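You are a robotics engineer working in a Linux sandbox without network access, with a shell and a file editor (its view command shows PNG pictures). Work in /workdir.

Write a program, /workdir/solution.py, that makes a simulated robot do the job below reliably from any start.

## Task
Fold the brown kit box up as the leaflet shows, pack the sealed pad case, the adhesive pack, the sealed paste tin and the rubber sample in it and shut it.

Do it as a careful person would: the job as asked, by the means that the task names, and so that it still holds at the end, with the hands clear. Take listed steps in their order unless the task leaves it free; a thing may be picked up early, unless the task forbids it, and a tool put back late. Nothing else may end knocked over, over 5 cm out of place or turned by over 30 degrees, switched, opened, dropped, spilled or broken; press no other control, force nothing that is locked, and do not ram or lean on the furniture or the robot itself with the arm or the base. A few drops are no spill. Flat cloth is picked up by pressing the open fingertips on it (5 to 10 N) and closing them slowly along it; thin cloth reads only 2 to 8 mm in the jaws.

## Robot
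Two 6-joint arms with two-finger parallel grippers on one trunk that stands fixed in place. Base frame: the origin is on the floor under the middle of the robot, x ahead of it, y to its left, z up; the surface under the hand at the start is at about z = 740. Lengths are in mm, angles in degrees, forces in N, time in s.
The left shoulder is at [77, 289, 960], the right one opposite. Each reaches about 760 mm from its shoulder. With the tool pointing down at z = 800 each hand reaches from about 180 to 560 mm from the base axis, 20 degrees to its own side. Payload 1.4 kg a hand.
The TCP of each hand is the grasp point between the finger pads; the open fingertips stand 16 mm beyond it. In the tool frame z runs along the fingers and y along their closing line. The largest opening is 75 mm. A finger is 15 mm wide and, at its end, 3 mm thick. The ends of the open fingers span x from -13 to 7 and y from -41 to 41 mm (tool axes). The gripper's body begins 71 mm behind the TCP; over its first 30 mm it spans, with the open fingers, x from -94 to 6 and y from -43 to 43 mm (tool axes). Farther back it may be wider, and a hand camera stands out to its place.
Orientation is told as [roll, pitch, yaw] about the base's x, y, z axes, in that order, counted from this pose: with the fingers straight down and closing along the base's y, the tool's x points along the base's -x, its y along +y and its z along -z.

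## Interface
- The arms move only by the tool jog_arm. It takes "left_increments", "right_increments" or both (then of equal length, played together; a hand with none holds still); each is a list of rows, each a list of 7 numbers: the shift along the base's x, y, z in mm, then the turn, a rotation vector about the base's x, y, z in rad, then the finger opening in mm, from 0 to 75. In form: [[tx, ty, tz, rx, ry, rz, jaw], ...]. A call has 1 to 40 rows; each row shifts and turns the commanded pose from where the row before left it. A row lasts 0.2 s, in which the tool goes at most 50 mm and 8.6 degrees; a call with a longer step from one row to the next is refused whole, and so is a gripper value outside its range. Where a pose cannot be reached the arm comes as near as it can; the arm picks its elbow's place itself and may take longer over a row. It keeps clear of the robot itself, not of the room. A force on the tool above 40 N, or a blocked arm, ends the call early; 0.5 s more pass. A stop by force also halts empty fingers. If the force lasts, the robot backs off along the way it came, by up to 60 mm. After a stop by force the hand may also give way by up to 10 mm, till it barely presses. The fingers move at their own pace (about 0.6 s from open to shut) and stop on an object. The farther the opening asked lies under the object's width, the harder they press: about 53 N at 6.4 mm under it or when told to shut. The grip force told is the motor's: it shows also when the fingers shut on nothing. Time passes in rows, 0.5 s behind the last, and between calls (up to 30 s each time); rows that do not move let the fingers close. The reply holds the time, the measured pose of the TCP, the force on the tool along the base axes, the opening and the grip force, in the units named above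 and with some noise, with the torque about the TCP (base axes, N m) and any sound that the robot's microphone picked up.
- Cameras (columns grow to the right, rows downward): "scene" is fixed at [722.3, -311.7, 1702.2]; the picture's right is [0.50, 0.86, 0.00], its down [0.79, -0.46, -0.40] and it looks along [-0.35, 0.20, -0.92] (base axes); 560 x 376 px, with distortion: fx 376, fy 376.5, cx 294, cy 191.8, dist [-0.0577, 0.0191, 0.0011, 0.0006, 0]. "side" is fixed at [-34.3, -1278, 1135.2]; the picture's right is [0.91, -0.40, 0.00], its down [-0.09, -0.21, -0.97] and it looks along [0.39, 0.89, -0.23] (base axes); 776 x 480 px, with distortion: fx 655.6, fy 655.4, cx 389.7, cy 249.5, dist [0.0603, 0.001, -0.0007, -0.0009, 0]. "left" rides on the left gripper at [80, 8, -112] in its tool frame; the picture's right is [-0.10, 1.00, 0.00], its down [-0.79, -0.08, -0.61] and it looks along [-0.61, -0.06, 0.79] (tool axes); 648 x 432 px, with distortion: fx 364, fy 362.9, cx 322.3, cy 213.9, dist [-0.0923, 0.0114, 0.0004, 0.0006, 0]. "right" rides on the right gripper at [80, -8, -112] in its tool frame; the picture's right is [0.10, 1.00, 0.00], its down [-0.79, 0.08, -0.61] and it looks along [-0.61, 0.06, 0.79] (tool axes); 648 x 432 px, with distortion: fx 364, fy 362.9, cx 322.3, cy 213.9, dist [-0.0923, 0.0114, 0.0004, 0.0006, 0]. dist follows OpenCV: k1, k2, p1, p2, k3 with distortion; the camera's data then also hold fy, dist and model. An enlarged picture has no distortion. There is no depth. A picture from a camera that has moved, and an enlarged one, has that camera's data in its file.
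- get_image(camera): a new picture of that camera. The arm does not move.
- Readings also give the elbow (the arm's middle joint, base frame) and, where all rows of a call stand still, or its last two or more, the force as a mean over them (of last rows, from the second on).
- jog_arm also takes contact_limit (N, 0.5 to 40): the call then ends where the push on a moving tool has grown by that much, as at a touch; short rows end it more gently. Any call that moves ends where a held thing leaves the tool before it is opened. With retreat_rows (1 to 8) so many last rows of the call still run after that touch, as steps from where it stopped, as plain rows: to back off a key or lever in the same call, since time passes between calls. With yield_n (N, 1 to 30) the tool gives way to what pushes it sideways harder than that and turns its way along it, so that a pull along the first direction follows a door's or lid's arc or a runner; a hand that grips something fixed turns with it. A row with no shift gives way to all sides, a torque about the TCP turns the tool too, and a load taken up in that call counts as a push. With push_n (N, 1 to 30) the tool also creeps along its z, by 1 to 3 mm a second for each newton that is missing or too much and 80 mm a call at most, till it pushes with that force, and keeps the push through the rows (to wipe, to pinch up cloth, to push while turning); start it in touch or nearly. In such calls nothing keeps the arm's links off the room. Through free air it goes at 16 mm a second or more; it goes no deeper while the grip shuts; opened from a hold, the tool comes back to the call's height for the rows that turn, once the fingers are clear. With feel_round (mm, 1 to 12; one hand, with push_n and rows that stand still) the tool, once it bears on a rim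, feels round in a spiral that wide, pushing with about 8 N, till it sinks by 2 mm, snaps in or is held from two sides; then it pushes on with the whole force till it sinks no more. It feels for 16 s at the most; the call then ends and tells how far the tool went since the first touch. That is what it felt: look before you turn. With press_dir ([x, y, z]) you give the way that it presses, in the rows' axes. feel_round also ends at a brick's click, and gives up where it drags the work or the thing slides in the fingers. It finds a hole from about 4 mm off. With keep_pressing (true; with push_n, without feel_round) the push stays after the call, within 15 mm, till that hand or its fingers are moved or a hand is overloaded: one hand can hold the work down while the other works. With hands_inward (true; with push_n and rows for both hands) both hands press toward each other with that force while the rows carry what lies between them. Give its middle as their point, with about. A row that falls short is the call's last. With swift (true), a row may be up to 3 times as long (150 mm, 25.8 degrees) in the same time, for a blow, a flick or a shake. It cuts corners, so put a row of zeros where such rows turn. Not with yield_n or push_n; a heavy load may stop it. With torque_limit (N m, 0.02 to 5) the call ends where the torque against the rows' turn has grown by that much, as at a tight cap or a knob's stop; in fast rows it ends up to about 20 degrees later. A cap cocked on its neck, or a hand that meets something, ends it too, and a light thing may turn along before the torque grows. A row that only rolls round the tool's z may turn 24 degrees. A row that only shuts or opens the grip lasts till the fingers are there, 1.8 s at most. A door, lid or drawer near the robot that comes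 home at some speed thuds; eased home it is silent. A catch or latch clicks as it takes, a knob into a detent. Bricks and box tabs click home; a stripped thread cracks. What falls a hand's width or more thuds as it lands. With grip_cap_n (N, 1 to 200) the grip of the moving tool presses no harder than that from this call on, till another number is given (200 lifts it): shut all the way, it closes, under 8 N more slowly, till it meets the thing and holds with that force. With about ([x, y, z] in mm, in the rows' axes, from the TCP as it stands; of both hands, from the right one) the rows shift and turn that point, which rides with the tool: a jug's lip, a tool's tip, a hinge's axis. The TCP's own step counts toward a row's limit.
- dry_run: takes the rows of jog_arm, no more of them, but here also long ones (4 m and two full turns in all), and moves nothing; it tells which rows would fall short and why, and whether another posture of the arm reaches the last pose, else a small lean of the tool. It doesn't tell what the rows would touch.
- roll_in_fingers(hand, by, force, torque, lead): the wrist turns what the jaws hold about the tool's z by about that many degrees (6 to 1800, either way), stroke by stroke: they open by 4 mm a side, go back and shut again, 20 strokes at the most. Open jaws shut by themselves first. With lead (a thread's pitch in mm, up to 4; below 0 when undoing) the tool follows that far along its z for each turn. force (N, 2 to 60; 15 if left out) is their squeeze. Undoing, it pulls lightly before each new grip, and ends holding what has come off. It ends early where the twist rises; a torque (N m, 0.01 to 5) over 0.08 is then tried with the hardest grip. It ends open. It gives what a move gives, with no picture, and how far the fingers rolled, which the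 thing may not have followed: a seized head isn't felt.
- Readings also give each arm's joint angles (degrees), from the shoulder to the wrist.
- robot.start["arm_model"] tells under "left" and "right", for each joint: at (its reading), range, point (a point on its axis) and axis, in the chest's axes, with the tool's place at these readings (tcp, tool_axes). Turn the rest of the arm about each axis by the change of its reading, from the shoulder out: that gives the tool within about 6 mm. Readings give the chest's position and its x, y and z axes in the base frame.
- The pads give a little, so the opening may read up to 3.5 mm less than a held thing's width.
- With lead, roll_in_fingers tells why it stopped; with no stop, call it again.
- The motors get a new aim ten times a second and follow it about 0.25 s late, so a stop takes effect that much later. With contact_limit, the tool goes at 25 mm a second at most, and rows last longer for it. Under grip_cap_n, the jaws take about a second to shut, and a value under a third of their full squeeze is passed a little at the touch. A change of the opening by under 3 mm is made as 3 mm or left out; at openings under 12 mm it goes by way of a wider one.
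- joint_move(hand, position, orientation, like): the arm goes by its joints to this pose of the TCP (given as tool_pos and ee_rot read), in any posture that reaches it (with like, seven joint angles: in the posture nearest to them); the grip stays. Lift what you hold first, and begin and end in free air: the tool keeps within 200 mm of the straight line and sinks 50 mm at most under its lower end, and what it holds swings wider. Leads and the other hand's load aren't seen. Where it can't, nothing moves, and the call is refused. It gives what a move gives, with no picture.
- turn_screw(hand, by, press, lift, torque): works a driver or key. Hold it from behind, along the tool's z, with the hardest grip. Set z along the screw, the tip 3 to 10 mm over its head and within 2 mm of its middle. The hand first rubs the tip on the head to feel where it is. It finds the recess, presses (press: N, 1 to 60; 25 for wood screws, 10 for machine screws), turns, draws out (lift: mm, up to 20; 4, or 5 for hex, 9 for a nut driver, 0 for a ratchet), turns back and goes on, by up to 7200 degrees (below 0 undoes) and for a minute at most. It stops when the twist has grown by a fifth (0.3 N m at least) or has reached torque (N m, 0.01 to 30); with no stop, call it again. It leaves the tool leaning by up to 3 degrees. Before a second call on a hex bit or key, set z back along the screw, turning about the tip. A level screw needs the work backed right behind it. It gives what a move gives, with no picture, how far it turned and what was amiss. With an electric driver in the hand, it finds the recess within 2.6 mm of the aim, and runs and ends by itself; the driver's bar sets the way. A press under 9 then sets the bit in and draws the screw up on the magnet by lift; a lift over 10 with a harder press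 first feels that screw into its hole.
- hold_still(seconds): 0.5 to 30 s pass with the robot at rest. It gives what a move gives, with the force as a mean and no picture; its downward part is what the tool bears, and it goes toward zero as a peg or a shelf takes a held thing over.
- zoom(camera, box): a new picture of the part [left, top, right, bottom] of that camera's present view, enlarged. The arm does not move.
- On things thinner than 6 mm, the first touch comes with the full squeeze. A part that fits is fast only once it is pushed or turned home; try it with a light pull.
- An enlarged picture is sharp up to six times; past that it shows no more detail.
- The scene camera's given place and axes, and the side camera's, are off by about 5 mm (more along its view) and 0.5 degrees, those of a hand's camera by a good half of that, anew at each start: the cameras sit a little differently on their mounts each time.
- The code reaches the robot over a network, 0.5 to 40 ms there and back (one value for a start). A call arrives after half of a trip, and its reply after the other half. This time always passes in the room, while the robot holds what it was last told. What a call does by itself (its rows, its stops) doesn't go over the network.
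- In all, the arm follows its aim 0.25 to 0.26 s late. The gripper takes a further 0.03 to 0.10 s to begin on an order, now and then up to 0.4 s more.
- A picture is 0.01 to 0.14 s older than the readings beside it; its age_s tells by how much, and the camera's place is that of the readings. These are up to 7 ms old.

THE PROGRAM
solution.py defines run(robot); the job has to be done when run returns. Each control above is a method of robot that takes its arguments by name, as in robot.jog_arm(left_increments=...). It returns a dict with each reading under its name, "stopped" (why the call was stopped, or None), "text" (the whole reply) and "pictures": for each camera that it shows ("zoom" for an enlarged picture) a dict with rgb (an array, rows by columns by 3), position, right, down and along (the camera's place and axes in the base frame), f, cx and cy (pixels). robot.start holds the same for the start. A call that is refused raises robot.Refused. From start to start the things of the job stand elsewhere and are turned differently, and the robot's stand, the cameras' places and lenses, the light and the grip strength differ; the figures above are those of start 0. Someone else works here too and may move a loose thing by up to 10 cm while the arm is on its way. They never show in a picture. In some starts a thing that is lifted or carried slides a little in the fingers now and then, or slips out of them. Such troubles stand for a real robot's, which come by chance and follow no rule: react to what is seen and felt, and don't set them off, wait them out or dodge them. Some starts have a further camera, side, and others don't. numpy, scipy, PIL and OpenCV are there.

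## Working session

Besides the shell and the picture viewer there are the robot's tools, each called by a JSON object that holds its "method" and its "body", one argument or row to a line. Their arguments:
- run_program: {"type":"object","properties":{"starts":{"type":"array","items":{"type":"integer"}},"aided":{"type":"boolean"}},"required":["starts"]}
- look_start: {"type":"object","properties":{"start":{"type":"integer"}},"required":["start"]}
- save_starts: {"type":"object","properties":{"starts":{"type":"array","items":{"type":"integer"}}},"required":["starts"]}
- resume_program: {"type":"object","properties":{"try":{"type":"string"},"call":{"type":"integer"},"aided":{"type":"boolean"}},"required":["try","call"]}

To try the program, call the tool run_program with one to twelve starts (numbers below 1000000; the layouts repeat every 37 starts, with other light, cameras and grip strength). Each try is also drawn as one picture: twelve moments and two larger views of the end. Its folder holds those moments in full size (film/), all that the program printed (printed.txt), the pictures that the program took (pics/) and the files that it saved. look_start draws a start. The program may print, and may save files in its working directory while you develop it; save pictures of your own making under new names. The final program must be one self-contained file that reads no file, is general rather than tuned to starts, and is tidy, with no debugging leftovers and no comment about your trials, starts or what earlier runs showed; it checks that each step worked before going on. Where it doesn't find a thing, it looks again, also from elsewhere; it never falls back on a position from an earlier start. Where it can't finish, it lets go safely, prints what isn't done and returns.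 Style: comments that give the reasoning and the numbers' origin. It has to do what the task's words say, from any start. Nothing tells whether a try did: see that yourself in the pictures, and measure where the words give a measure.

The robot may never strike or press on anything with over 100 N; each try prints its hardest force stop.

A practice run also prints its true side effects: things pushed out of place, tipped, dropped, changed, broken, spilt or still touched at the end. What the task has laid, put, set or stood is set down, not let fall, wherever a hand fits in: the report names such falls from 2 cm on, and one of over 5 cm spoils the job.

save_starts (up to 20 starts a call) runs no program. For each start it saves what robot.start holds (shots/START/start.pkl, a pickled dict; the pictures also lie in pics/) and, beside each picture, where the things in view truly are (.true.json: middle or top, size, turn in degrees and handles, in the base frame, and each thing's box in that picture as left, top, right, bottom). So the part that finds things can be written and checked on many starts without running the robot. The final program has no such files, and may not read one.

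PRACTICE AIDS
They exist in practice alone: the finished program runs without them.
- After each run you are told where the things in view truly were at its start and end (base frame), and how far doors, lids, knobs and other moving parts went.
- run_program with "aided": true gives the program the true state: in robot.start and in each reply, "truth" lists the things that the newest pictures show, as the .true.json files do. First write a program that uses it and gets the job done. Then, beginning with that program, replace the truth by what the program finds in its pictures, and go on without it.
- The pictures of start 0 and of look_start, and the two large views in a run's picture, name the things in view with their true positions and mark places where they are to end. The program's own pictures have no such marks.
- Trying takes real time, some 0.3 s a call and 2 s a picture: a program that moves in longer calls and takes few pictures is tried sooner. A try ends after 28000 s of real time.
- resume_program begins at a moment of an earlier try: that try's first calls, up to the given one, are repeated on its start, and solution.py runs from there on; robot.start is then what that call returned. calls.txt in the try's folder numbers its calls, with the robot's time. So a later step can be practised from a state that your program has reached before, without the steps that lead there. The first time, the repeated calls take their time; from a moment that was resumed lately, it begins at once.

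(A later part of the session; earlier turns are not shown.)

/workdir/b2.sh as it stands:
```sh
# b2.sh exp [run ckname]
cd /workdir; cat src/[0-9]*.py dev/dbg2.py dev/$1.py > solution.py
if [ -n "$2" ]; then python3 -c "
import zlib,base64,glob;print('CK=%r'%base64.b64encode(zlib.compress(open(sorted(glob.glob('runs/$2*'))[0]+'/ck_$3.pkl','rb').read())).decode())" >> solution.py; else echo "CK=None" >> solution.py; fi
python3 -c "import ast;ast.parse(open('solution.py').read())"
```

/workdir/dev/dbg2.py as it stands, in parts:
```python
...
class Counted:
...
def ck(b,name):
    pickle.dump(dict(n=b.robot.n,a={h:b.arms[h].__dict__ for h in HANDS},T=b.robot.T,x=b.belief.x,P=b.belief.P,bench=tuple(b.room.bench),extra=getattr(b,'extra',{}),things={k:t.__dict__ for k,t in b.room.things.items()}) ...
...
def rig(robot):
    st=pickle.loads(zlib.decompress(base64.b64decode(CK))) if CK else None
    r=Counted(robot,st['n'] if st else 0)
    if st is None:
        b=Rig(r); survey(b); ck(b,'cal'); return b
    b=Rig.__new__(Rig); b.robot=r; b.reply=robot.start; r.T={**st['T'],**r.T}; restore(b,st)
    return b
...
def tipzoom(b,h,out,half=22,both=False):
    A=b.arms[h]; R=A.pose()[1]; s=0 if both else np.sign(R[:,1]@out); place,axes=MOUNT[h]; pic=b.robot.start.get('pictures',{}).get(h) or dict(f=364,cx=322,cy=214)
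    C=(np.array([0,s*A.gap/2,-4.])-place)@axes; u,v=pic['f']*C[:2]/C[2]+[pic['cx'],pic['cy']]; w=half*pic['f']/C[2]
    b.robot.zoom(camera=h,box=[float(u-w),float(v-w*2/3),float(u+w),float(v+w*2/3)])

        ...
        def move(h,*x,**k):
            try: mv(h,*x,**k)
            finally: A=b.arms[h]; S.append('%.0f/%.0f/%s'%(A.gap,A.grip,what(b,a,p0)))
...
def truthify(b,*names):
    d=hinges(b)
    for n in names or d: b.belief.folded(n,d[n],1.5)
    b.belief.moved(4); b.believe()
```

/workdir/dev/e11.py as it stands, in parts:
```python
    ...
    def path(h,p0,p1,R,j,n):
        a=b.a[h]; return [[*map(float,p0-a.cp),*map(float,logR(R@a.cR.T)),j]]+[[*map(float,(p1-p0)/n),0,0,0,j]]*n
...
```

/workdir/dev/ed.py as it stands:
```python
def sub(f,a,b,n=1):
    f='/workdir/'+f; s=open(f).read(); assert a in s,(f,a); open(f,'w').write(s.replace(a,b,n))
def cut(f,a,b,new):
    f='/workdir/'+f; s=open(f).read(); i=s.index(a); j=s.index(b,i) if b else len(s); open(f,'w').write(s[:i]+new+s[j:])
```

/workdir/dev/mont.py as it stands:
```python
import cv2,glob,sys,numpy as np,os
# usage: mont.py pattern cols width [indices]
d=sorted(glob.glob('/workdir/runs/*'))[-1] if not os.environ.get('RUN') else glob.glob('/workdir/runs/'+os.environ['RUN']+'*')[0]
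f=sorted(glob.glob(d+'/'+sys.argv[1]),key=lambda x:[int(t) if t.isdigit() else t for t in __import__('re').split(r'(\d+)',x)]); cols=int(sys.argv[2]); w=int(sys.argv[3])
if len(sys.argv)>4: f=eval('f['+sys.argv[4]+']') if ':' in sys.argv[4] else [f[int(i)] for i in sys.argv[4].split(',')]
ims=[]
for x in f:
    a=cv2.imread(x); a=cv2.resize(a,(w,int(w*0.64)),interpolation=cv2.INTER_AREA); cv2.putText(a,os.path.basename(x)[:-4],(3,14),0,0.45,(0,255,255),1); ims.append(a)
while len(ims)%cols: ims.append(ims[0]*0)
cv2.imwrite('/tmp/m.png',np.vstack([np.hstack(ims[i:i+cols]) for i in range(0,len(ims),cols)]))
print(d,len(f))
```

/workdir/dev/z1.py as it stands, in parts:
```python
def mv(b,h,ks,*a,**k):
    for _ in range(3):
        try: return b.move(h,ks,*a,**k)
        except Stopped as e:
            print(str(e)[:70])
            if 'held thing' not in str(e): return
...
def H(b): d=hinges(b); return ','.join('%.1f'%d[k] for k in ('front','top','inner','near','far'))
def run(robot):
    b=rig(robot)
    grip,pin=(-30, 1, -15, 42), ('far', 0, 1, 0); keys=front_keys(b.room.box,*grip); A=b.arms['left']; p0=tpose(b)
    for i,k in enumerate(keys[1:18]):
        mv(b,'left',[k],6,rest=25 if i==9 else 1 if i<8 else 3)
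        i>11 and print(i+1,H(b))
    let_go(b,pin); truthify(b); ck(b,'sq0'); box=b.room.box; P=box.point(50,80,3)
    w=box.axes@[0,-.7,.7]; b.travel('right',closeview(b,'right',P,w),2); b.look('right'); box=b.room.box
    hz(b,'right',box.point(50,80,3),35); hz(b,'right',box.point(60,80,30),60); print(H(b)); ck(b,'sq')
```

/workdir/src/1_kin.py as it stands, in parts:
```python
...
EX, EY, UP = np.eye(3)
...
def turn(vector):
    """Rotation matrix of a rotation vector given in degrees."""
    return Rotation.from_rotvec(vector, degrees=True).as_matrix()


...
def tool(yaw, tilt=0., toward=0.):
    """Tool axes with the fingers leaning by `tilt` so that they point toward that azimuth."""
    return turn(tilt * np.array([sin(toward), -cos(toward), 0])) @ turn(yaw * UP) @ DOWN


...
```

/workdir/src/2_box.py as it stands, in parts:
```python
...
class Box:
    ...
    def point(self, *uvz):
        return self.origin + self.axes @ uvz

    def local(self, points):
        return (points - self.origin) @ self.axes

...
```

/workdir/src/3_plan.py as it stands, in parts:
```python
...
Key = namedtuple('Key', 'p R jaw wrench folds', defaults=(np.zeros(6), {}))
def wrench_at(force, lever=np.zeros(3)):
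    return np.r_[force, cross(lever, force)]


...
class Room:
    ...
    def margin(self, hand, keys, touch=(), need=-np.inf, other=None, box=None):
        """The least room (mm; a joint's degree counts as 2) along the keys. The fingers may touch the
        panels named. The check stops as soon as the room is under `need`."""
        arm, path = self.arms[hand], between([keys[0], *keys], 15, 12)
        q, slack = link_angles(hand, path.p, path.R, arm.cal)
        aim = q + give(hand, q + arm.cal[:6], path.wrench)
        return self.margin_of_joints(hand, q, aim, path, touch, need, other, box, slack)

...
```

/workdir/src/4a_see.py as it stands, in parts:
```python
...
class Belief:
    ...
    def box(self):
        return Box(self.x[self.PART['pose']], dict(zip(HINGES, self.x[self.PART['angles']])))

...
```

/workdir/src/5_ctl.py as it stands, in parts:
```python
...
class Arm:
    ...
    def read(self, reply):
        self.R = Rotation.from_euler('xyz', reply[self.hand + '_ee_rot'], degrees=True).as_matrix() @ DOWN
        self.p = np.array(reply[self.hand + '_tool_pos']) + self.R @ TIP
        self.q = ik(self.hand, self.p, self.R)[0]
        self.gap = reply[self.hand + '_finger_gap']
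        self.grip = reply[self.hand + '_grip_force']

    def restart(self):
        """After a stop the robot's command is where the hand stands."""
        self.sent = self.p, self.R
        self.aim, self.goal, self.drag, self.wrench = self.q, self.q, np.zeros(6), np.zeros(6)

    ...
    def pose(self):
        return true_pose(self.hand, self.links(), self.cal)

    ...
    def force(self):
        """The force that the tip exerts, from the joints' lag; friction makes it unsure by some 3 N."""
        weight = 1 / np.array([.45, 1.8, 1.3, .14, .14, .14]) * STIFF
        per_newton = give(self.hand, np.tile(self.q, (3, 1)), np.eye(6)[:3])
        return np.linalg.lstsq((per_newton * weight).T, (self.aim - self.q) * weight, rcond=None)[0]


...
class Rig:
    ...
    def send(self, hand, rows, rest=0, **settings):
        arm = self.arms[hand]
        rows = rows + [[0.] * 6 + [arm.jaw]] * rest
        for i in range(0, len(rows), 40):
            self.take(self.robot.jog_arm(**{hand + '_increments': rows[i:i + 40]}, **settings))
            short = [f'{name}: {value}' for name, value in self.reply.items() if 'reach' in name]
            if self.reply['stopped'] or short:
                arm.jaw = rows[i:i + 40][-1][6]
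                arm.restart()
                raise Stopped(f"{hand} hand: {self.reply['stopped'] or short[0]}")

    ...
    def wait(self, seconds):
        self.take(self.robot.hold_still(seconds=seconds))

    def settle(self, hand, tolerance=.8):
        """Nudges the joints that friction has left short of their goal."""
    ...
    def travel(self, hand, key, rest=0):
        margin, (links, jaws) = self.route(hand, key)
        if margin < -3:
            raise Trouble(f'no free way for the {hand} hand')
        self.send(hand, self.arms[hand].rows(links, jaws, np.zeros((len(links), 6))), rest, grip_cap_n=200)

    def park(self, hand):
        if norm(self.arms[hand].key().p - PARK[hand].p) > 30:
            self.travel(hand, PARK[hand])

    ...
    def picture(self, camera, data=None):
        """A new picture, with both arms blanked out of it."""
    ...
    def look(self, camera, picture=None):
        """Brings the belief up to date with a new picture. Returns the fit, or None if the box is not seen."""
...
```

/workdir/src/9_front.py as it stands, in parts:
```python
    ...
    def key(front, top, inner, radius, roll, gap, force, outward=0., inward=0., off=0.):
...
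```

{"method": "resume_program", "body": {
  "try": "066_start33",
  "call": 222,
  "aided": true
}}

```text
start 33: the program ran to its end; ended at 466 s after 27 calls; force stops 0; side effects: kit box front is still touched; kit box inner is still touched; picture: runs/077_start33/film.png
truly, at the start (base frame, mm): brown kit box middle [395.0, -208.0, 741.0], turned 160.0 degrees; sealed pad case middle [507.0, 35.0, 749.0], turned 76.0 degrees; brown kit box inside top [395.0, -210.0, 743.0], turned 160.0 degrees; adhesive pack middle [636.0, 83.0, 750.0], turned -141.0 degrees; sealed paste tin middle [348.0, 70.0, 749.0], turned -6.0 degrees; rubber sample middle [280.0, 130.0, 749.0], turned 110.0 degrees; brown kit box right side middle [284.0, -168.0, 741.0], turned to -0.0 degrees (shut 90.0, open 0.0); brown kit box front wall middle [434.0, -102.0, 741.0], turned to -0.0 degrees (shut 90.0, open 0.0); brown kit box right front ear middle [323.0, -62.0, 741.0], turned to -0.0 degrees (shut 90.0, open 0.0); brown kit box wall top middle [445.0, -74.0, 741.0], turned to -0.0 degrees (shut 90.0, open 0.0); brown kit box back wall middle [357.0, -315.0, 741.0], turned to -0.0 degrees (shut 90.0, open 0.0); brown kit box inner wall middle [455.0, -46.0, 741.0], turned to -0.0 degrees (shut 90.0, open 0.0); brown kit box right back ear middle [246.0, -273.0, 741.0], turned to 0.0 degrees (shut 90.0, open 0.0); brown kit box left side middle [506.0, -249.0, 741.0], turned to 0.0 degrees (shut 90.0, open 0.0); brown kit box left front ear middle [545.0, -143.0, 741.0], turned to -0.0 degrees (shut 90.0, open 0.0); brown kit box left back ear middle [468.0, -354.0, 741.0], turned to 0.0 degrees (shut 90.0, open 0.0)
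truly, at the end (base frame, mm): brown kit box middle [380.0, -194.0, 742.0], turned 171.0 degrees; sealed pad case middle [507.0, 35.0, 749.0], turned 76.0 degrees; brown kit box inside top [380.0, -196.0, 744.0], turned 171.0 degrees; adhesive pack middle [636.0, 83.0, 750.0], turned -141.0 degrees; sealed paste tin middle [348.0, 70.0, 749.0], turned -6.0 degrees; rubber sample middle [280.0, 130.0, 749.0], turned 110.0 degrees; brown kit box right front ear middle [331.0, -102.0, 770.0], turned to 89.6 degrees (shut 90.0, open 0.0); brown kit box front wall middle [394.0, -109.0, 770.0], turned to 90.0 degrees (shut 90.0, open 0.0); brown kit box inner wall middle [393.0, -115.0, 772.0], turned to 107.4 degrees (shut 90.0, open 0.0); brown kit box wall top middle [393.0, -112.0, 797.0], turned to 72.8 degrees (shut 90.0, open 0.0); brown kit box right side middle [289.0, -179.0, 769.0], turned to 88.5 degrees (shut 90.0, open 0.0); brown kit box left front ear middle [455.0, -122.0, 770.0], turned to 89.6 degrees (shut 90.0, open 0.0); brown kit box left side middle [471.0, -209.0, 769.0], turned to 88.5 degrees (shut 90.0, open 0.0); brown kit box left back ear middle [428.0, -292.0, 769.0], turned to 79.8 degrees (shut 90.0, open 0.0); box leaflet middle [697.0, -220.0, 873.0], turned -90.0 degrees; brown kit box right back ear middle [302.0, -274.0, 769.0], turned to 72.9 degrees (shut 90.0, open 0.0)
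truly, parts that move: brown kit box right side turns from 90 (shut) to 0 (open) degrees: -0 at the start, -0 to 88.5 on the way, 88.5 at the end; brown kit box front wall turns from 90 (shut) to 0 (open) degrees: -0 at the start, -0 to 90.6 on the way, 90 at the end; brown kit box right front ear turns from 90 (shut) to 0 (open) degrees: -0 at the start, -0 to 104.8 on the way, 89.6 at the end; brown kit box wall top turns from 90 (shut) to 0 (open) degrees: -0 at the start, -0 to 84.7 on the way, 72.8 at the end; brown kit box back wall turns from 90 (shut) to 0 (open) degrees: -0 at the start, -0.1 to 0.6 on the way, 0.6 at the end; brown kit box inner wall turns from 90 (shut) to 0 (open) degrees: -0 at the start, -0 to 109.2 on the way, 107.4 at the end; brown kit box right back ear turns from 90 (shut) to 0 (open) degrees: 0 at the start, 0 to 72.9 on the way, 72.9 at the end; brown kit box left side turns from 90 (shut) to 0 (open) degrees: 0 at the start, 0 to 88.5 on the way, 88.5 at the end
left hand: stopped in row 27 (left hand): the arm was blocked; the com
13 88.1,76.1,75.6,87.9,87.7
14 88.5,76.5,82.3,88.1,87.9
15 89.2,75.5,94.5,88.3,88.0
left hand: stopped in row 3 (left hand): the held thing left the tool;
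16 89.9,69.4,109.2,88.3,88.5
17 89.9,72.3,107.9,88.4,88.4
CK sq0 243
view 317
90.0,72.8,107.4,88.5,88.5
CK sq 249
```

```bash
cd /workdir; ls runs/077*/pics; RUN=077 python3 dev/mont.py 'pics/*zoom.png' 1 900
```

```text
267_left.json
267_left.png
292_right.json
292_right.png
293_right.json
293_right.png
294_zoom.json
294_zoom.png
295_right.json
295_right.png
296_zoom.json
296_zoom.png
/workdir/runs/077_start33 2
```

View /tmp/m.png

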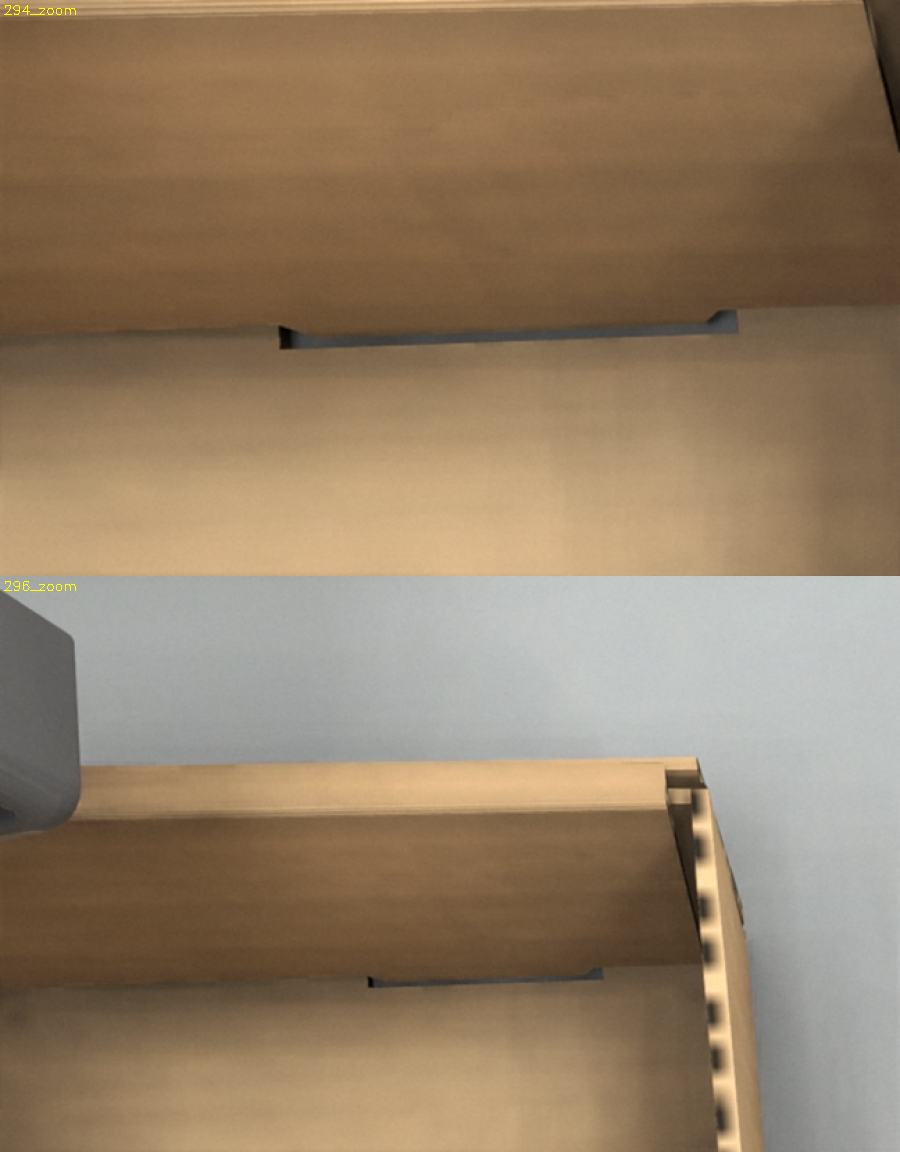

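```bash
cd /workdir
python3 - <<'E'
s=open('dev/z1.py').read()
open('dev/zlib.py','w').write(s[:s.index('def run(')])
E
mv dev/zlib.py dev/zz.py; cat dev/zz.py >> dev/dbg2.py
cat > dev/z2.py <<'E'
def pkeys(box,along,lean,roll,v0=79.5):
    u,v=box.axes[:,0],box.axes[:,1]
    R=turn(roll*u)@turn(lean*v)@tool(box.pose[2]-90); p=box.point(along,v0,57.5)
    return [Key(p-40*R[:,2],R,0),Key(p+6*UP,R,0),Key(p,R,0,wrench_at(-3*UP))]+[Key(p,R,0,wrench_at(-f*UP)) for f in (8,12,16,20,24,28)]
def run(robot):
    b=rig(robot); L,A=b.arms['left'],b.arms['right']; box=b.room.box; room=b.room
    opts=[]
    for g in product((55,65,75),(15,25,35),(0,10,-10)):
        m=room.margin('right',pkeys(box,*g)[:7],('front','top','inner','far','far front ear')); opts.append((round(m,1),g,min(room.why,key=room.why.get)))
    print(sorted(opts)[::-1][:4]); g=max(opts)[1]
    b.travel('right',pkeys(box,*g)[0],1); b.look('right'); box=b.room.box
    k=L.key(); mv(b,'left',[k._replace(jaw=10.5,wrench=wrench_at(-3*UP))],rest=3); print('L',L.gap,L.grip,H(b))
    for i,k in enumerate(pkeys(box,*g)[1:]):
        try: b.move('right',[k],5,rest=2)
        except Stopped as e: print(str(e)[:100]); break
        if i==0: b.settle('right')
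        print(i,H(b),box.local(A.pose()[0]),'F%.0f'%-A.force()[2],b.reply['right_contact_force'],L.gap,L.grip)
        if i==2: tipzoom(b,'right',UP,30,True)
    print(b.reply['text'][:400]); ck(b,'pressed')
    mv(b,'right',pkeys(box,*g)[2::-1]); print('off',H(b))
    k=L.key(); mv(b,'left',[k._replace(jaw=35,wrench=np.zeros(6))],rest=3); print('open',H(b))
    mv(b,'left',[k._replace(p=k.p+70*UP,jaw=35,wrench=np.zeros(6))]); b.picture('right'); b.picture('scene'); print('end',H(b))
E
sh b2.sh z2 077 sq
```

```text
(no output)
```

{"method": "resume_program", "body": {
  "try": "077_start33",
  "call": 249,
  "aided": true
}}

```text
start 33: the program ran to its end; ended at 492 s after 21 calls; force stops 0; side effects: none; picture: runs/078_start33/film.png
truly, at the start (base frame, mm): brown kit box middle [395.0, -208.0, 741.0], turned 160.0 degrees; sealed pad case middle [507.0, 35.0, 749.0], turned 76.0 degrees; brown kit box inside top [395.0, -210.0, 743.0], turned 160.0 degrees; adhesive pack middle [636.0, 83.0, 750.0], turned -141.0 degrees; sealed paste tin middle [348.0, 70.0, 749.0], turned -6.0 degrees; rubber sample middle [280.0, 130.0, 749.0], turned 110.0 degrees; brown kit box right side middle [284.0, -168.0, 741.0], turned to -0.0 degrees (shut 90.0, open 0.0); brown kit box front wall middle [434.0, -102.0, 741.0], turned to -0.0 degrees (shut 90.0, open 0.0); brown kit box right front ear middle [323.0, -62.0, 741.0], turned to -0.0 degrees (shut 90.0, open 0.0); brown kit box wall top middle [445.0, -74.0, 741.0], turned to -0.0 degrees (shut 90.0, open 0.0); brown kit box back wall middle [357.0, -315.0, 741.0], turned to -0.0 degrees (shut 90.0, open 0.0); brown kit box inner wall middle [455.0, -46.0, 741.0], turned to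 -0.0 degrees (shut 90.0, open 0.0); brown kit box right back ear middle [246.0, -273.0, 741.0], turned to 0.0 degrees (shut 90.0, open 0.0); brown kit box left side middle [506.0, -249.0, 741.0], turned to 0.0 degrees (shut 90.0, open 0.0); brown kit box left front ear middle [545.0, -143.0, 741.0], turned to -0.0 degrees (shut 90.0, open 0.0); brown kit box left back ear middle [468.0, -354.0, 741.0], turned to 0.0 degrees (shut 90.0, open 0.0)
truly, at the end (base frame, mm): brown kit box middle [385.0, -192.0, 742.0], turned 170.0 degrees; sealed pad case middle [507.0, 35.0, 749.0], turned 76.0 degrees; brown kit box inside top [384.0, -194.0, 743.0], turned 170.0 degrees; adhesive pack middle [636.0, 83.0, 750.0], turned -141.0 degrees; sealed paste tin middle [348.0, 70.0, 749.0], turned -6.0 degrees; rubber sample middle [280.0, 130.0, 749.0], turned 110.0 degrees; brown kit box inner wall middle [401.0, -100.0, 798.0], turned to 63.3 degrees (shut 90.0, open 0.0); brown kit box right front ear middle [334.0, -96.0, 772.0], turned to 84.6 degrees (shut 90.0, open 0.0); brown kit box wall top middle [405.0, -75.0, 787.0], turned to 47.6 degrees (shut 90.0, open 0.0); brown kit box front wall middle [403.0, -90.0, 762.0], turned to 51.7 degrees (shut 90.0, open 0.0); brown kit box left front ear middle [465.0, -118.0, 771.0], turned to 82.1 degrees (shut 90.0, open 0.0); brown kit box right side middle [291.0, -175.0, 768.0], turned to 81.9 degrees (shut 90.0, open 0.0); brown kit box left side middle [478.0, -209.0, 768.0], turned to 82.8 degrees (shut 90.0, open 0.0); brown kit box right back ear middle [302.0, -271.0, 772.0], turned to 72.9 degrees (shut 90.0, open 0.0); brown kit box left back ear middle [434.0, -291.0, 771.0], turned to 79.7 degrees (shut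 90.0, open 0.0); box leaflet middle [697.0, -220.0, 873.0], turned -90.0 degrees
truly, parts that move: brown kit box right side turns from 90 (shut) to 0 (open) degrees: -0 at the start, -0 to 88.5 on the way, 81.9 at the end; brown kit box front wall turns from 90 (shut) to 0 (open) degrees: -0 at the start, -0 to 90.6 on the way, 51.7 at the end; brown kit box right front ear turns from 90 (shut) to 0 (open) degrees: -0 at the start, -0 to 104.8 on the way, 84.6 at the end; brown kit box wall top turns from 90 (shut) to 0 (open) degrees: -0 at the start, -0 to 84.7 on the way, 47.6 at the end; brown kit box back wall turns from 90 (shut) to 0 (open) degrees: -0 at the start, -0.1 to 0.6 on the way, 0.2 at the end; brown kit box inner wall turns from 90 (shut) to 0 (open) degrees: -0 at the start, -0 to 109.5 on the way, 63.3 at the end; brown kit box right back ear turns from 90 (shut) to 0 (open) degrees: 0 at the start, 0 to 72.9 on the way, 72.9 at the end; brown kit box left side turns from 90 (shut) to 0 (open) degrees: 0 at the start, 0 to 88.5 on the way, 82.8 at the end
[(np.float64(7.9), (75, 15, 10), 'arm'), (np.float64(-1.5), (65, 15, 10), 'arm'), (np.float64(-3.3), (75, 15, 0), 'guard'), (np.float64(-5.9), (65, 15, 0), 'guard')]
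   look 251 right 0.97 ffe:84/90~1 far:85/88~2
L 8.8 13.9 90.4,70.6,109.5,88.3,88.3
0 89.9,69.4,109.2,88.3,88.3 [77.9 84.3 82.2] F5 [2.4, 0.3, 1.2] 10.4 2.4
1 89.9,69.4,109.2,88.3,88.3 [89.3 85.2 75.6] F7 [-3.0, -0.8, 1.0] 10.4 2.2
2 89.9,69.4,109.2,88.3,88.3 [89.1 77.4 58.9] F8 [-1.3, 0.1, 1.3] 10.4 2.0
3 89.9,69.4,109.2,88.3,88.3 [88.3 72.2 49.4] F8 [0.1, 0.9, 2.5] 10.4 2.4
4 89.9,69.4,109.2,88.3,88.3 [86.4 68.  42.7] F11 [-3.1, -0.1, 5.0] 10.4 2.2
5 89.9,69.4,109.2,88.3,88.3 [83.4 63.8 35.1] F13 [-1.8, 0.3, 5.7] 10.4 2.4
6 89.9,69.4,109.2,88.3,88.3 [81.6 60.9 29.9] F16 [-1.1, 1.0, 9.9] 10.4 1.6
7 89.9,69.4,109.2,88.3,88.3 [81.3 60.6 29.4] F20 [-0.2, 1.5, 13.9] 10.4 2.3
time_s: 486.0
left_tool_pos: [358.3, -108.6, 778.3]
left_ee_rot: [1.0, -15.1, -11.4]
left_contact_force: [1.0, -3.6, -1.7]
left_mean force: [1.99, -3.95, -1.47]
left_ft_torque: [-0.05, -0.03, -0.02]
left_finger_gap: 10.4
left_grip_force: 2.3
left_joint angles: [54.2, 60.6, 0.0, 58.4, 50.4, 100.9, 41.9]
left_elbow: [205.9, 97.0, 1089.1]
right_tool_pos: [470.2, -149.3, 785.6]
right_ee_rot: [-12.8, 3
CK pressed 265
off 89.9,69.4,109.2,88.3,88.3
open 87.3,62.6,82.5,87.8,87.8
end 51.7,47.6,63.3,81.9,82.8
```

```bash
cd /workdir; ls runs/078*/film runs/078*/pics; tail -25 runs/078*/calls.txt | cut -c1-150
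```

```text
runs/078_start33/film:
00_394s.png
01_394s.png
02_417s.png
03_417s.png
04_466s.png
05_466s.png
06_491s.png
07_491s.png
08_492s.png
09_492s.png
10_492s.png
11_492s.png

runs/078_start33/pics:
297_zoom.json
297_zoom.png
299_right.json
299_right.png
308_zoom.json
308_zoom.png
318_right.json
318_right.png
319_scene.json
319_scene.png
246 465.9 s get_image
247 465.9 s zoom
248 465.9 s get_image
249 465.9 s zoom
250 468.4 s jog_arm
251 468.4 s get_image
252 470.7 s jog_arm
253 473.1 s jog_arm
254 474.0 s jog_arm
255 474.9 s jog_arm
256 475.8 s jog_arm
257 476.7 s jog_arm
258 478.0 s jog_arm
259 479.4 s jog_arm
260 479.4 s zoom
261 480.7 s jog_arm
262 482.0 s jog_arm
263 483.3 s jog_arm
264 484.7 s jog_arm
265 486.0 s jog_arm
266 488.7 s jog_arm
267 490.5 s jog_arm
268 492.2 s jog_arm
269 492.3 s get_image
270 492.3 s get_image
```

View /workdir/runs/078_start33/film.png

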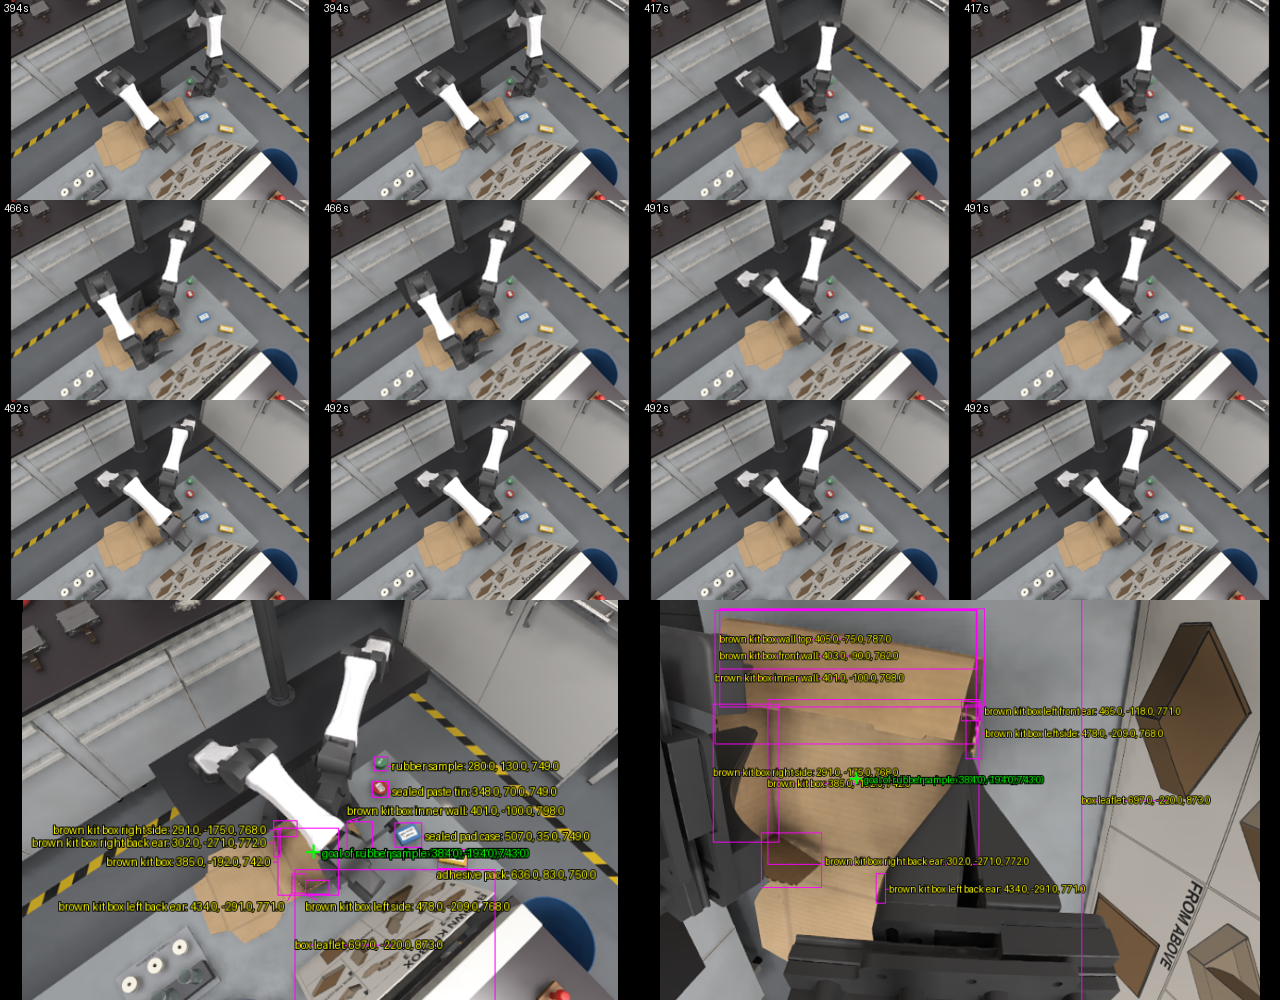

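```bash
cd /workdir; tail -32 runs/078*/printed.txt | head -0; RUN=078 python3 dev/mont.py 'pics/[23][90][98]*.png' 2 640; python3 - <<'E'
from PIL import Image
a=Image.open('/workdir/runs/078_start33/film/06_491s.png'); print(a.size)
E
```

```text
/workdir/runs/078_start33 2
(640, 400)
```

View /tmp/m.png

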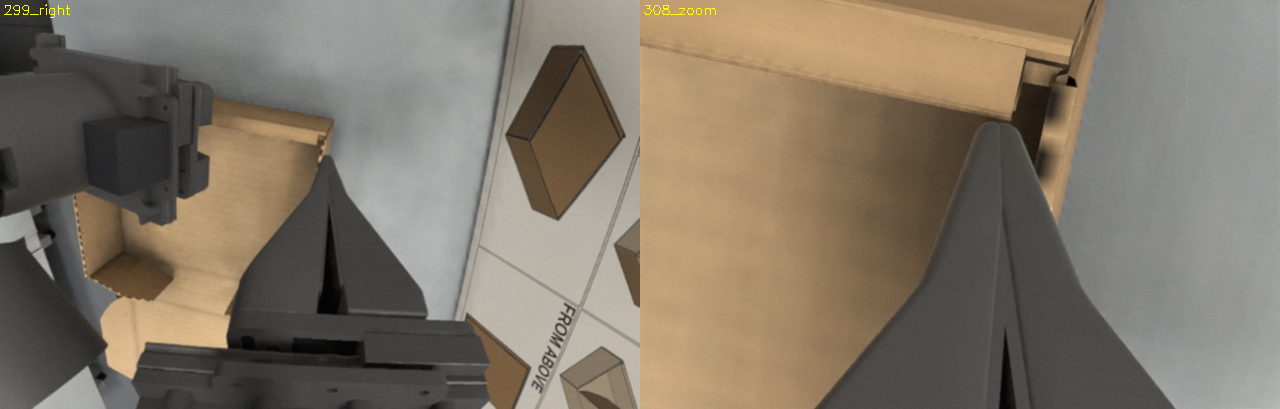

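```bash
cd /workdir
python3 - <<'E'
import sys; sys.path.insert(0,'dev')
from ed import *
sub('src/5_ctl.py',"""                arm.restart()
                raise""","""                for halted in self.arms.values() if self.reply['stopped'] else [arm]:
                    halted.restart()
                raise""")
sub('dev/z2.py',"    opts=[]\n","    opts=[]; print('lag',A.aim-A.q); A.restart()\n")
sub('dev/z2.py',"print(b.reply['text'][:400]); ","")
sub('dev/z2.py',"b.reply['right_contact_force'],L.gap,L.grip)","b.reply['right_contact_force'],L.gap,L.grip,[x for x in b.reply['text'].split('\\n') if 'lick' in x or 'ound' in x])")
sub('dev/z2.py',"g=max(opts)[1]","g=(65,15,10)")
sub('dev/z2.py',"jaw=10.5,","jaw=8.5,")
sub('dev/z2.py',"(8,12,16,20,24,28)","(8,12,16,20,24,28,32)")
E
sh b2.sh z2 077 sq
```

```text
(no output)
```

{"method": "resume_program", "body": {
  "try": "077_start33",
  "call": 249,
  "aided": true
}}

```text
start 33: the program ran to its end; ended at 493 s after 22 calls; force stops 0; side effects: none; picture: runs/079_start33/film.png
truly, at the start (base frame, mm): brown kit box middle [395.0, -208.0, 741.0], turned 160.0 degrees; sealed pad case middle [507.0, 35.0, 749.0], turned 76.0 degrees; brown kit box inside top [395.0, -210.0, 743.0], turned 160.0 degrees; adhesive pack middle [636.0, 83.0, 750.0], turned -141.0 degrees; sealed paste tin middle [348.0, 70.0, 749.0], turned -6.0 degrees; rubber sample middle [280.0, 130.0, 749.0], turned 110.0 degrees; brown kit box right side middle [284.0, -168.0, 741.0], turned to -0.0 degrees (shut 90.0, open 0.0); brown kit box front wall middle [434.0, -102.0, 741.0], turned to -0.0 degrees (shut 90.0, open 0.0); brown kit box right front ear middle [323.0, -62.0, 741.0], turned to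 -0.0 degrees (shut 90.0, open 0.0); brown kit box wall top middle [445.0, -74.0, 741.0], turned to -0.0 degrees (shut 90.0, open 0.0); brown kit box back wall middle [357.0, -315.0, 741.0], turned to -0.0 degrees (shut 90.0, open 0.0); brown kit box inner wall middle [455.0, -46.0, 741.0], turned to -0.0 degrees (shut 90.0, open 0.0); brown kit box right back ear middle [246.0, -273.0, 741.0], turned to 0.0 degrees (shut 90.0, open 0.0); brown kit box left side middle [506.0, -249.0, 741.0], turned to 0.0 degrees (shut 90.0, open 0.0); brown kit box left front ear middle [545.0, -143.0, 741.0], turned to -0.0 degrees (shut 90.0, open 0.0); brown kit box left back ear middle [468.0, -354.0, 741.0], turned to 0.0 degrees (shut 90.0, open 0.0)
truly, at the end (base frame, mm): brown kit box middle [377.0, -189.0, 741.0], turned 170.0 degrees; sealed pad case middle [507.0, 35.0, 749.0], turned 76.0 degrees; brown kit box inside top [377.0, -191.0, 743.0], turned 170.0 degrees; adhesive pack middle [636.0, 83.0, 750.0], turned -141.0 degrees; sealed paste tin middle [348.0, 70.0, 749.0], turned -6.0 degrees; rubber sample middle [280.0, 130.0, 749.0], turned 110.0 degrees; brown kit box wall top middle [392.0, -107.0, 795.0], turned to 77.6 degrees (shut 90.0, open 0.0); brown kit box left front ear middle [454.0, -118.0, 769.0], turned to 89.6 degrees (shut 90.0, open 0.0); brown kit box inner wall middle [392.0, -111.0, 770.0], turned to 101.5 degrees (shut 90.0, open 0.0); brown kit box right front ear middle [330.0, -96.0, 769.0], turned to 89.6 degrees (shut 90.0, open 0.0); brown kit box front wall middle [393.0, -104.0, 768.0], turned to 89.6 degrees (shut 90.0, open 0.0); brown kit box left side middle [468.0, -205.0, 768.0], turned to 88.6 degrees (shut 90.0, open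 0.0); brown kit box right side middle [287.0, -173.0, 768.0], turned to 88.6 degrees (shut 90.0, open 0.0); brown kit box left back ear middle [424.0, -287.0, 769.0], turned to 79.7 degrees (shut 90.0, open 0.0); brown kit box right back ear middle [298.0, -268.0, 769.0], turned to 72.9 degrees (shut 90.0, open 0.0); brown kit box back wall middle [357.0, -301.0, 742.0], turned to 0.1 degrees (shut 90.0, open 0.0)
truly, parts that move: brown kit box right side turns from 90 (shut) to 0 (open) degrees: -0 at the start, -0 to 88.8 on the way, 88.6 at the end; brown kit box front wall turns from 90 (shut) to 0 (open) degrees: -0 at the start, -0 to 90.3 on the way, 89.6 at the end; brown kit box right front ear turns from 90 (shut) to 0 (open) degrees: -0 at the start, -0 to 89.9 on the way, 89.6 at the end; brown kit box wall top turns from 90 (shut) to 0 (open) degrees: -0 at the start, -0 to 78.4 on the way, 77.6 at the end; brown kit box back wall turns from 90 (shut) to 0 (open) degrees: -0 at the start, -0 to 1.2 on the way, 0.1 at the end; brown kit box inner wall turns from 90 (shut) to 0 (open) degrees: -0 at the start, -0 to 107.7 on the way, 101.5 at the end; brown kit box right back ear turns from 90 (shut) to 0 (open) degrees: 0 at the start, 0 to 72.9 on the way, 72.9 at the end; brown kit box left side turns from 90 (shut) to 0 (open) degrees: 0 at the start, 0 to 88.8 on the way, 88.6 at the end
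lag [-1.4  5.1 -0.5  4.2 -0.9 -4. ]
[(np.float64(7.9), (75, 15, 10), 'arm'), (np.float64(-1.5), (65, 15, 10), 'arm'), (np.float64(-3.3), (75, 15, 0), 'guard'), (np.float64(-5.9), (65, 15, 0), 'guard')]
L 8.8 24.0 89.9,72.5,107.7,88.5,88.5
0 90.0,72.6,107.6,88.5,88.5 [64.  80.9 63.8] F-5 [-1.6, -1.4, -1.9] 8.8 24.4 []
1 90.3,72.9,107.3,88.5,88.5 [68.1 83.9 55.8] F5 [-0.6, -1.1, 7.2] 8.8 24.4 []
2 90.3,72.9,107.3,88.5,88.5 [67.8 83.7 55. ] F10 [-1.5, -0.4, 12.0] 8.8 24.7 []
3 90.3,72.9,107.3,88.5,88.5 [67.5 83.9 54.1] F13 [-2.0, -0.4, 16.1] 8.8 24.6 []
4 90.3,73.1,107.1,88.5,88.5 [67.7 83.2 53.4] F17 [-1.2, -1.3, 19.4] 8.8 24.7 []
5 90.3,73.5,106.7,88.5,88.5 [68.1 82.2 52.8] F22 [-1.6, -1.0, 24.8] 8.8 25.0 []
6 90.3,74.3,105.9,88.6,88.6 [65.9 82.4 51.1] F25 [-2.2, -1.3, 27.1] 8.8 24.3 []
7 90.3,75.4,104.9,88.6,88.6 [64.5 81.  46.4] F29 [-3.9, -1.6, 29.8] 8.8 24.7 []
8 90.3,77.4,102.9,88.7,88.7 [64.2 80.9 45.5] F33 [-1.2, -1.7, 32.7] 8.8 24.2 []
CK pressed 266
off 90.3,78.4,101.9,88.8,88.8
open 89.6,77.6,101.5,88.6,88.6
end 89.6,77.6,101.5,88.6,88.6
```

```bash
cd /workdir
cat > dev/z3.py <<'E'
def pkeys(box,along,lean,roll,v0=79.5):
    u,v=box.axes[:,0],box.axes[:,1]
    R=turn(roll*u)@turn(lean*v)@tool(box.pose[2]-90); p=box.point(along,v0,57.5)
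    return [Key(p-40*R[:,2],R,0),Key(p+6*UP,R,0),Key(p,R,0,wrench_at(-3*UP))]+[Key(p,R,0,wrench_at(-f*UP)) for f in (8,12,16,20,24,28,32)]
def snd(b): return [x for x in b.reply['text'].split('\n') if 'lick' in x or 'ound' in x]
def run(robot):
    b=rig(robot); L,A=b.arms['left'],b.arms['right']; box=b.room.box; room=b.room; g=(65,15,10)
    mv(b,'right',pkeys(box,*g)[2::-1]); k=L.key(); mv(b,'left',[k._replace(jaw=35,wrench=np.zeros(6))],rest=3)
    mv(b,'left',[k._replace(p=k.p+70*UP,jaw=35,wrench=np.zeros(6))]); b.picture('scene'); truthify(b); b.park('left'); g=(0,0,0)
    b.travel('right',pkeys(box,*g)[0],1); b.look('right'); box=b.room.box; ck(b,'latched')
    for i,k in enumerate(pkeys(box,*g)[1:]):
        try: b.move('right',[k],5,rest=2)
        except Stopped as e: print(str(e)[:200]); break
        if i==0: b.settle('right')
        print(i,H(b),box.local(A.pose()[0]),b.reply['right_contact_force'][2],snd(b))
    b.wait(10); print(H(b),snd(b))
    mv(b,'right',pkeys(box,*g)[2::-1]); b.picture('right'); print('off',H(b)); b.wait(30); b.picture('right'); print(H(b)); ck(b,'front')
E
sh b2.sh z3 079 pressed
```

```text
(no output)
```

{"method": "resume_program", "body": {
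  "try": "079_start33",
  "call": 266,
  "aided": true
}}

```text
start 33: the program crashed; ended at 499 s after 6 calls; force stops 0; side effects: none; picture: runs/080_start33/film.png
truly, at the start (base frame, mm): brown kit box middle [395.0, -208.0, 741.0], turned 160.0 degrees; sealed pad case middle [507.0, 35.0, 749.0], turned 76.0 degrees; brown kit box inside top [395.0, -210.0, 743.0], turned 160.0 degrees; adhesive pack middle [636.0, 83.0, 750.0], turned -141.0 degrees; sealed paste tin middle [348.0, 70.0, 749.0], turned -6.0 degrees; rubber sample middle [280.0, 130.0, 749.0], turned 110.0 degrees; brown kit box right side middle [284.0, -168.0, 741.0], turned to -0.0 degrees (shut 90.0, open 0.0); brown kit box front wall middle [434.0, -102.0, 741.0], turned to -0.0 degrees (shut 90.0, open 0.0); brown kit box right front ear middle [323.0, -62.0, 741.0], turned to -0.0 degrees (shut 90.0, open 0.0); brown kit box wall top middle [445.0, -74.0, 741.0], turned to -0.0 degrees (shut 90.0, open 0.0); brown kit box back wall middle [357.0, -315.0, 741.0], turned to -0.0 degrees (shut 90.0, open 0.0); brown kit box inner wall middle [455.0, -46.0, 741.0], turned to -0.0 degrees (shut 90.0, open 0.0); brown kit box right back ear middle [246.0, -273.0, 741.0], turned to 0.0 degrees (shut 90.0, open 0.0); brown kit box left side middle [506.0, -249.0, 741.0], turned to 0.0 degrees (shut 90.0, open 0.0); brown kit box left front ear middle [545.0, -143.0, 741.0], turned to -0.0 degrees (shut 90.0, open 0.0); brown kit box left back ear middle [468.0, -354.0, 741.0], turned to 0.0 degrees (shut 90.0, open 0.0)
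truly, at the end (base frame, mm): brown kit box middle [377.0, -189.0, 741.0], turned 170.0 degrees; sealed pad case middle [507.0, 35.0, 749.0], turned 76.0 degrees; brown kit box inside top [377.0, -191.0, 743.0], turned 170.0 degrees; adhesive pack middle [636.0, 83.0, 750.0], turned -141.0 degrees; sealed paste tin middle [348.0, 70.0, 749.0], turned -6.0 degrees; rubber sample middle [280.0, 130.0, 749.0], turned 110.0 degrees; brown kit box wall top middle [392.0, -107.0, 795.0], turned to 77.6 degrees (shut 90.0, open 0.0); brown kit box inner wall middle [392.0, -111.0, 770.0], turned to 101.5 degrees (shut 90.0, open 0.0); brown kit box front wall middle [393.0, -104.0, 768.0], turned to 89.6 degrees (shut 90.0, open 0.0); brown kit box right front ear middle [330.0, -96.0, 769.0], turned to 89.6 degrees (shut 90.0, open 0.0); brown kit box left side middle [468.0, -205.0, 768.0], turned to 88.6 degrees (shut 90.0, open 0.0); brown kit box right side middle [287.0, -173.0, 768.0], turned to 88.6 degrees (shut 90.0, open 0.0); brown kit box left back ear middle [424.0, -287.0, 769.0], turned to 79.7 degrees (shut 90.0, open 0.0); brown kit box right back ear middle [298.0, -268.0, 769.0], turned to 72.9 degrees (shut 90.0, open 0.0); brown kit box back wall middle [357.0, -301.0, 742.0], turned to 0.1 degrees (shut 90.0, open 0.0); box leaflet middle [697.0, -220.0, 873.0], turned -90.0 degrees
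truly, parts that move: brown kit box right side turns from 90 (shut) to 0 (open) degrees: -0 at the start, -0 to 88.8 on the way, 88.6 at the end; brown kit box front wall turns from 90 (shut) to 0 (open) degrees: -0 at the start, -0 to 90.3 on the way, 89.6 at the end; brown kit box right front ear turns from 90 (shut) to 0 (open) degrees: -0 at the start, -0 to 89.9 on the way, 89.6 at the end; brown kit box wall top turns from 90 (shut) to 0 (open) degrees: -0 at the start, -0 to 78.4 on the way, 77.6 at the end; brown kit box back wall turns from 90 (shut) to 0 (open) degrees: -0 at the start, -0 to 1.2 on the way, 0.1 at the end; brown kit box inner wall turns from 90 (shut) to 0 (open) degrees: -0 at the start, -0 to 107.7 on the way, 101.5 at the end; brown kit box right back ear turns from 90 (shut) to 0 (open) degrees: 0 at the start, 0 to 72.9 on the way, 72.9 at the end; brown kit box left side turns from 90 (shut) to 0 (open) degrees: 0 at the start, 0 to 88.8 on the way, 88.6 at the end
Traceback (most recent call last):
  File "solution.py", line 1666, in run
    b.travel('right',pkeys(box,*g)[0],1); b.look('right'); box=b.room.box; ck(b,'latched')
    ~~~~~~~~^^^^^^^^^^^^^^^^^^^^^^^^^^^^
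  File "solution.py", line 967, in travel
    self.send(hand, self.arms[hand].rows(links, jaws, np.zeros((len(links), 6))), rest, grip_cap_n=200)
    ~~~~~~~~~^^^^^^^^^^^^^^^^^^^^^^^^^^^^^^^^^^^^^^^^^^^^^^^^^^^^^^^^^^^^^^^^^^^^^^^^^^^^^^^^^^^^^^^^^^
  File "solution.py", line 1588, in _s
    try: _send(b,h,*a,**k)
         ~~~~~^^^^^^^^^^^^
  File "solution.py", line 904, in send
    raise Stopped(f"{hand} hand: {self.reply['stopped'] or short[0]}")
<run_path>.Stopped: right hand: right hand out of reach, approached as far as the arm can: row 5 (row 5: joint 6 at its end (1 is at the shoulder); short by 8.0 mm and 2.0 degrees)
```

```bash
cd /workdir; python3 - <<'E'
import sys; sys.path.insert(0,'dev')
from ed import *
sub('dev/z3.py',"b.park('left'); g=(0,0,0)","b.park('left'); g=(0,0,0,78.5,90)")
sub('dev/z3.py',"v0=79.5):","v0=79.5,yaw=-90):")
sub('dev/z3.py',"tool(box.pose[2]-90)","tool(box.pose[2]+yaw)")
E
sh b2.sh z3 079 pressed
```

```text
(no output)
```

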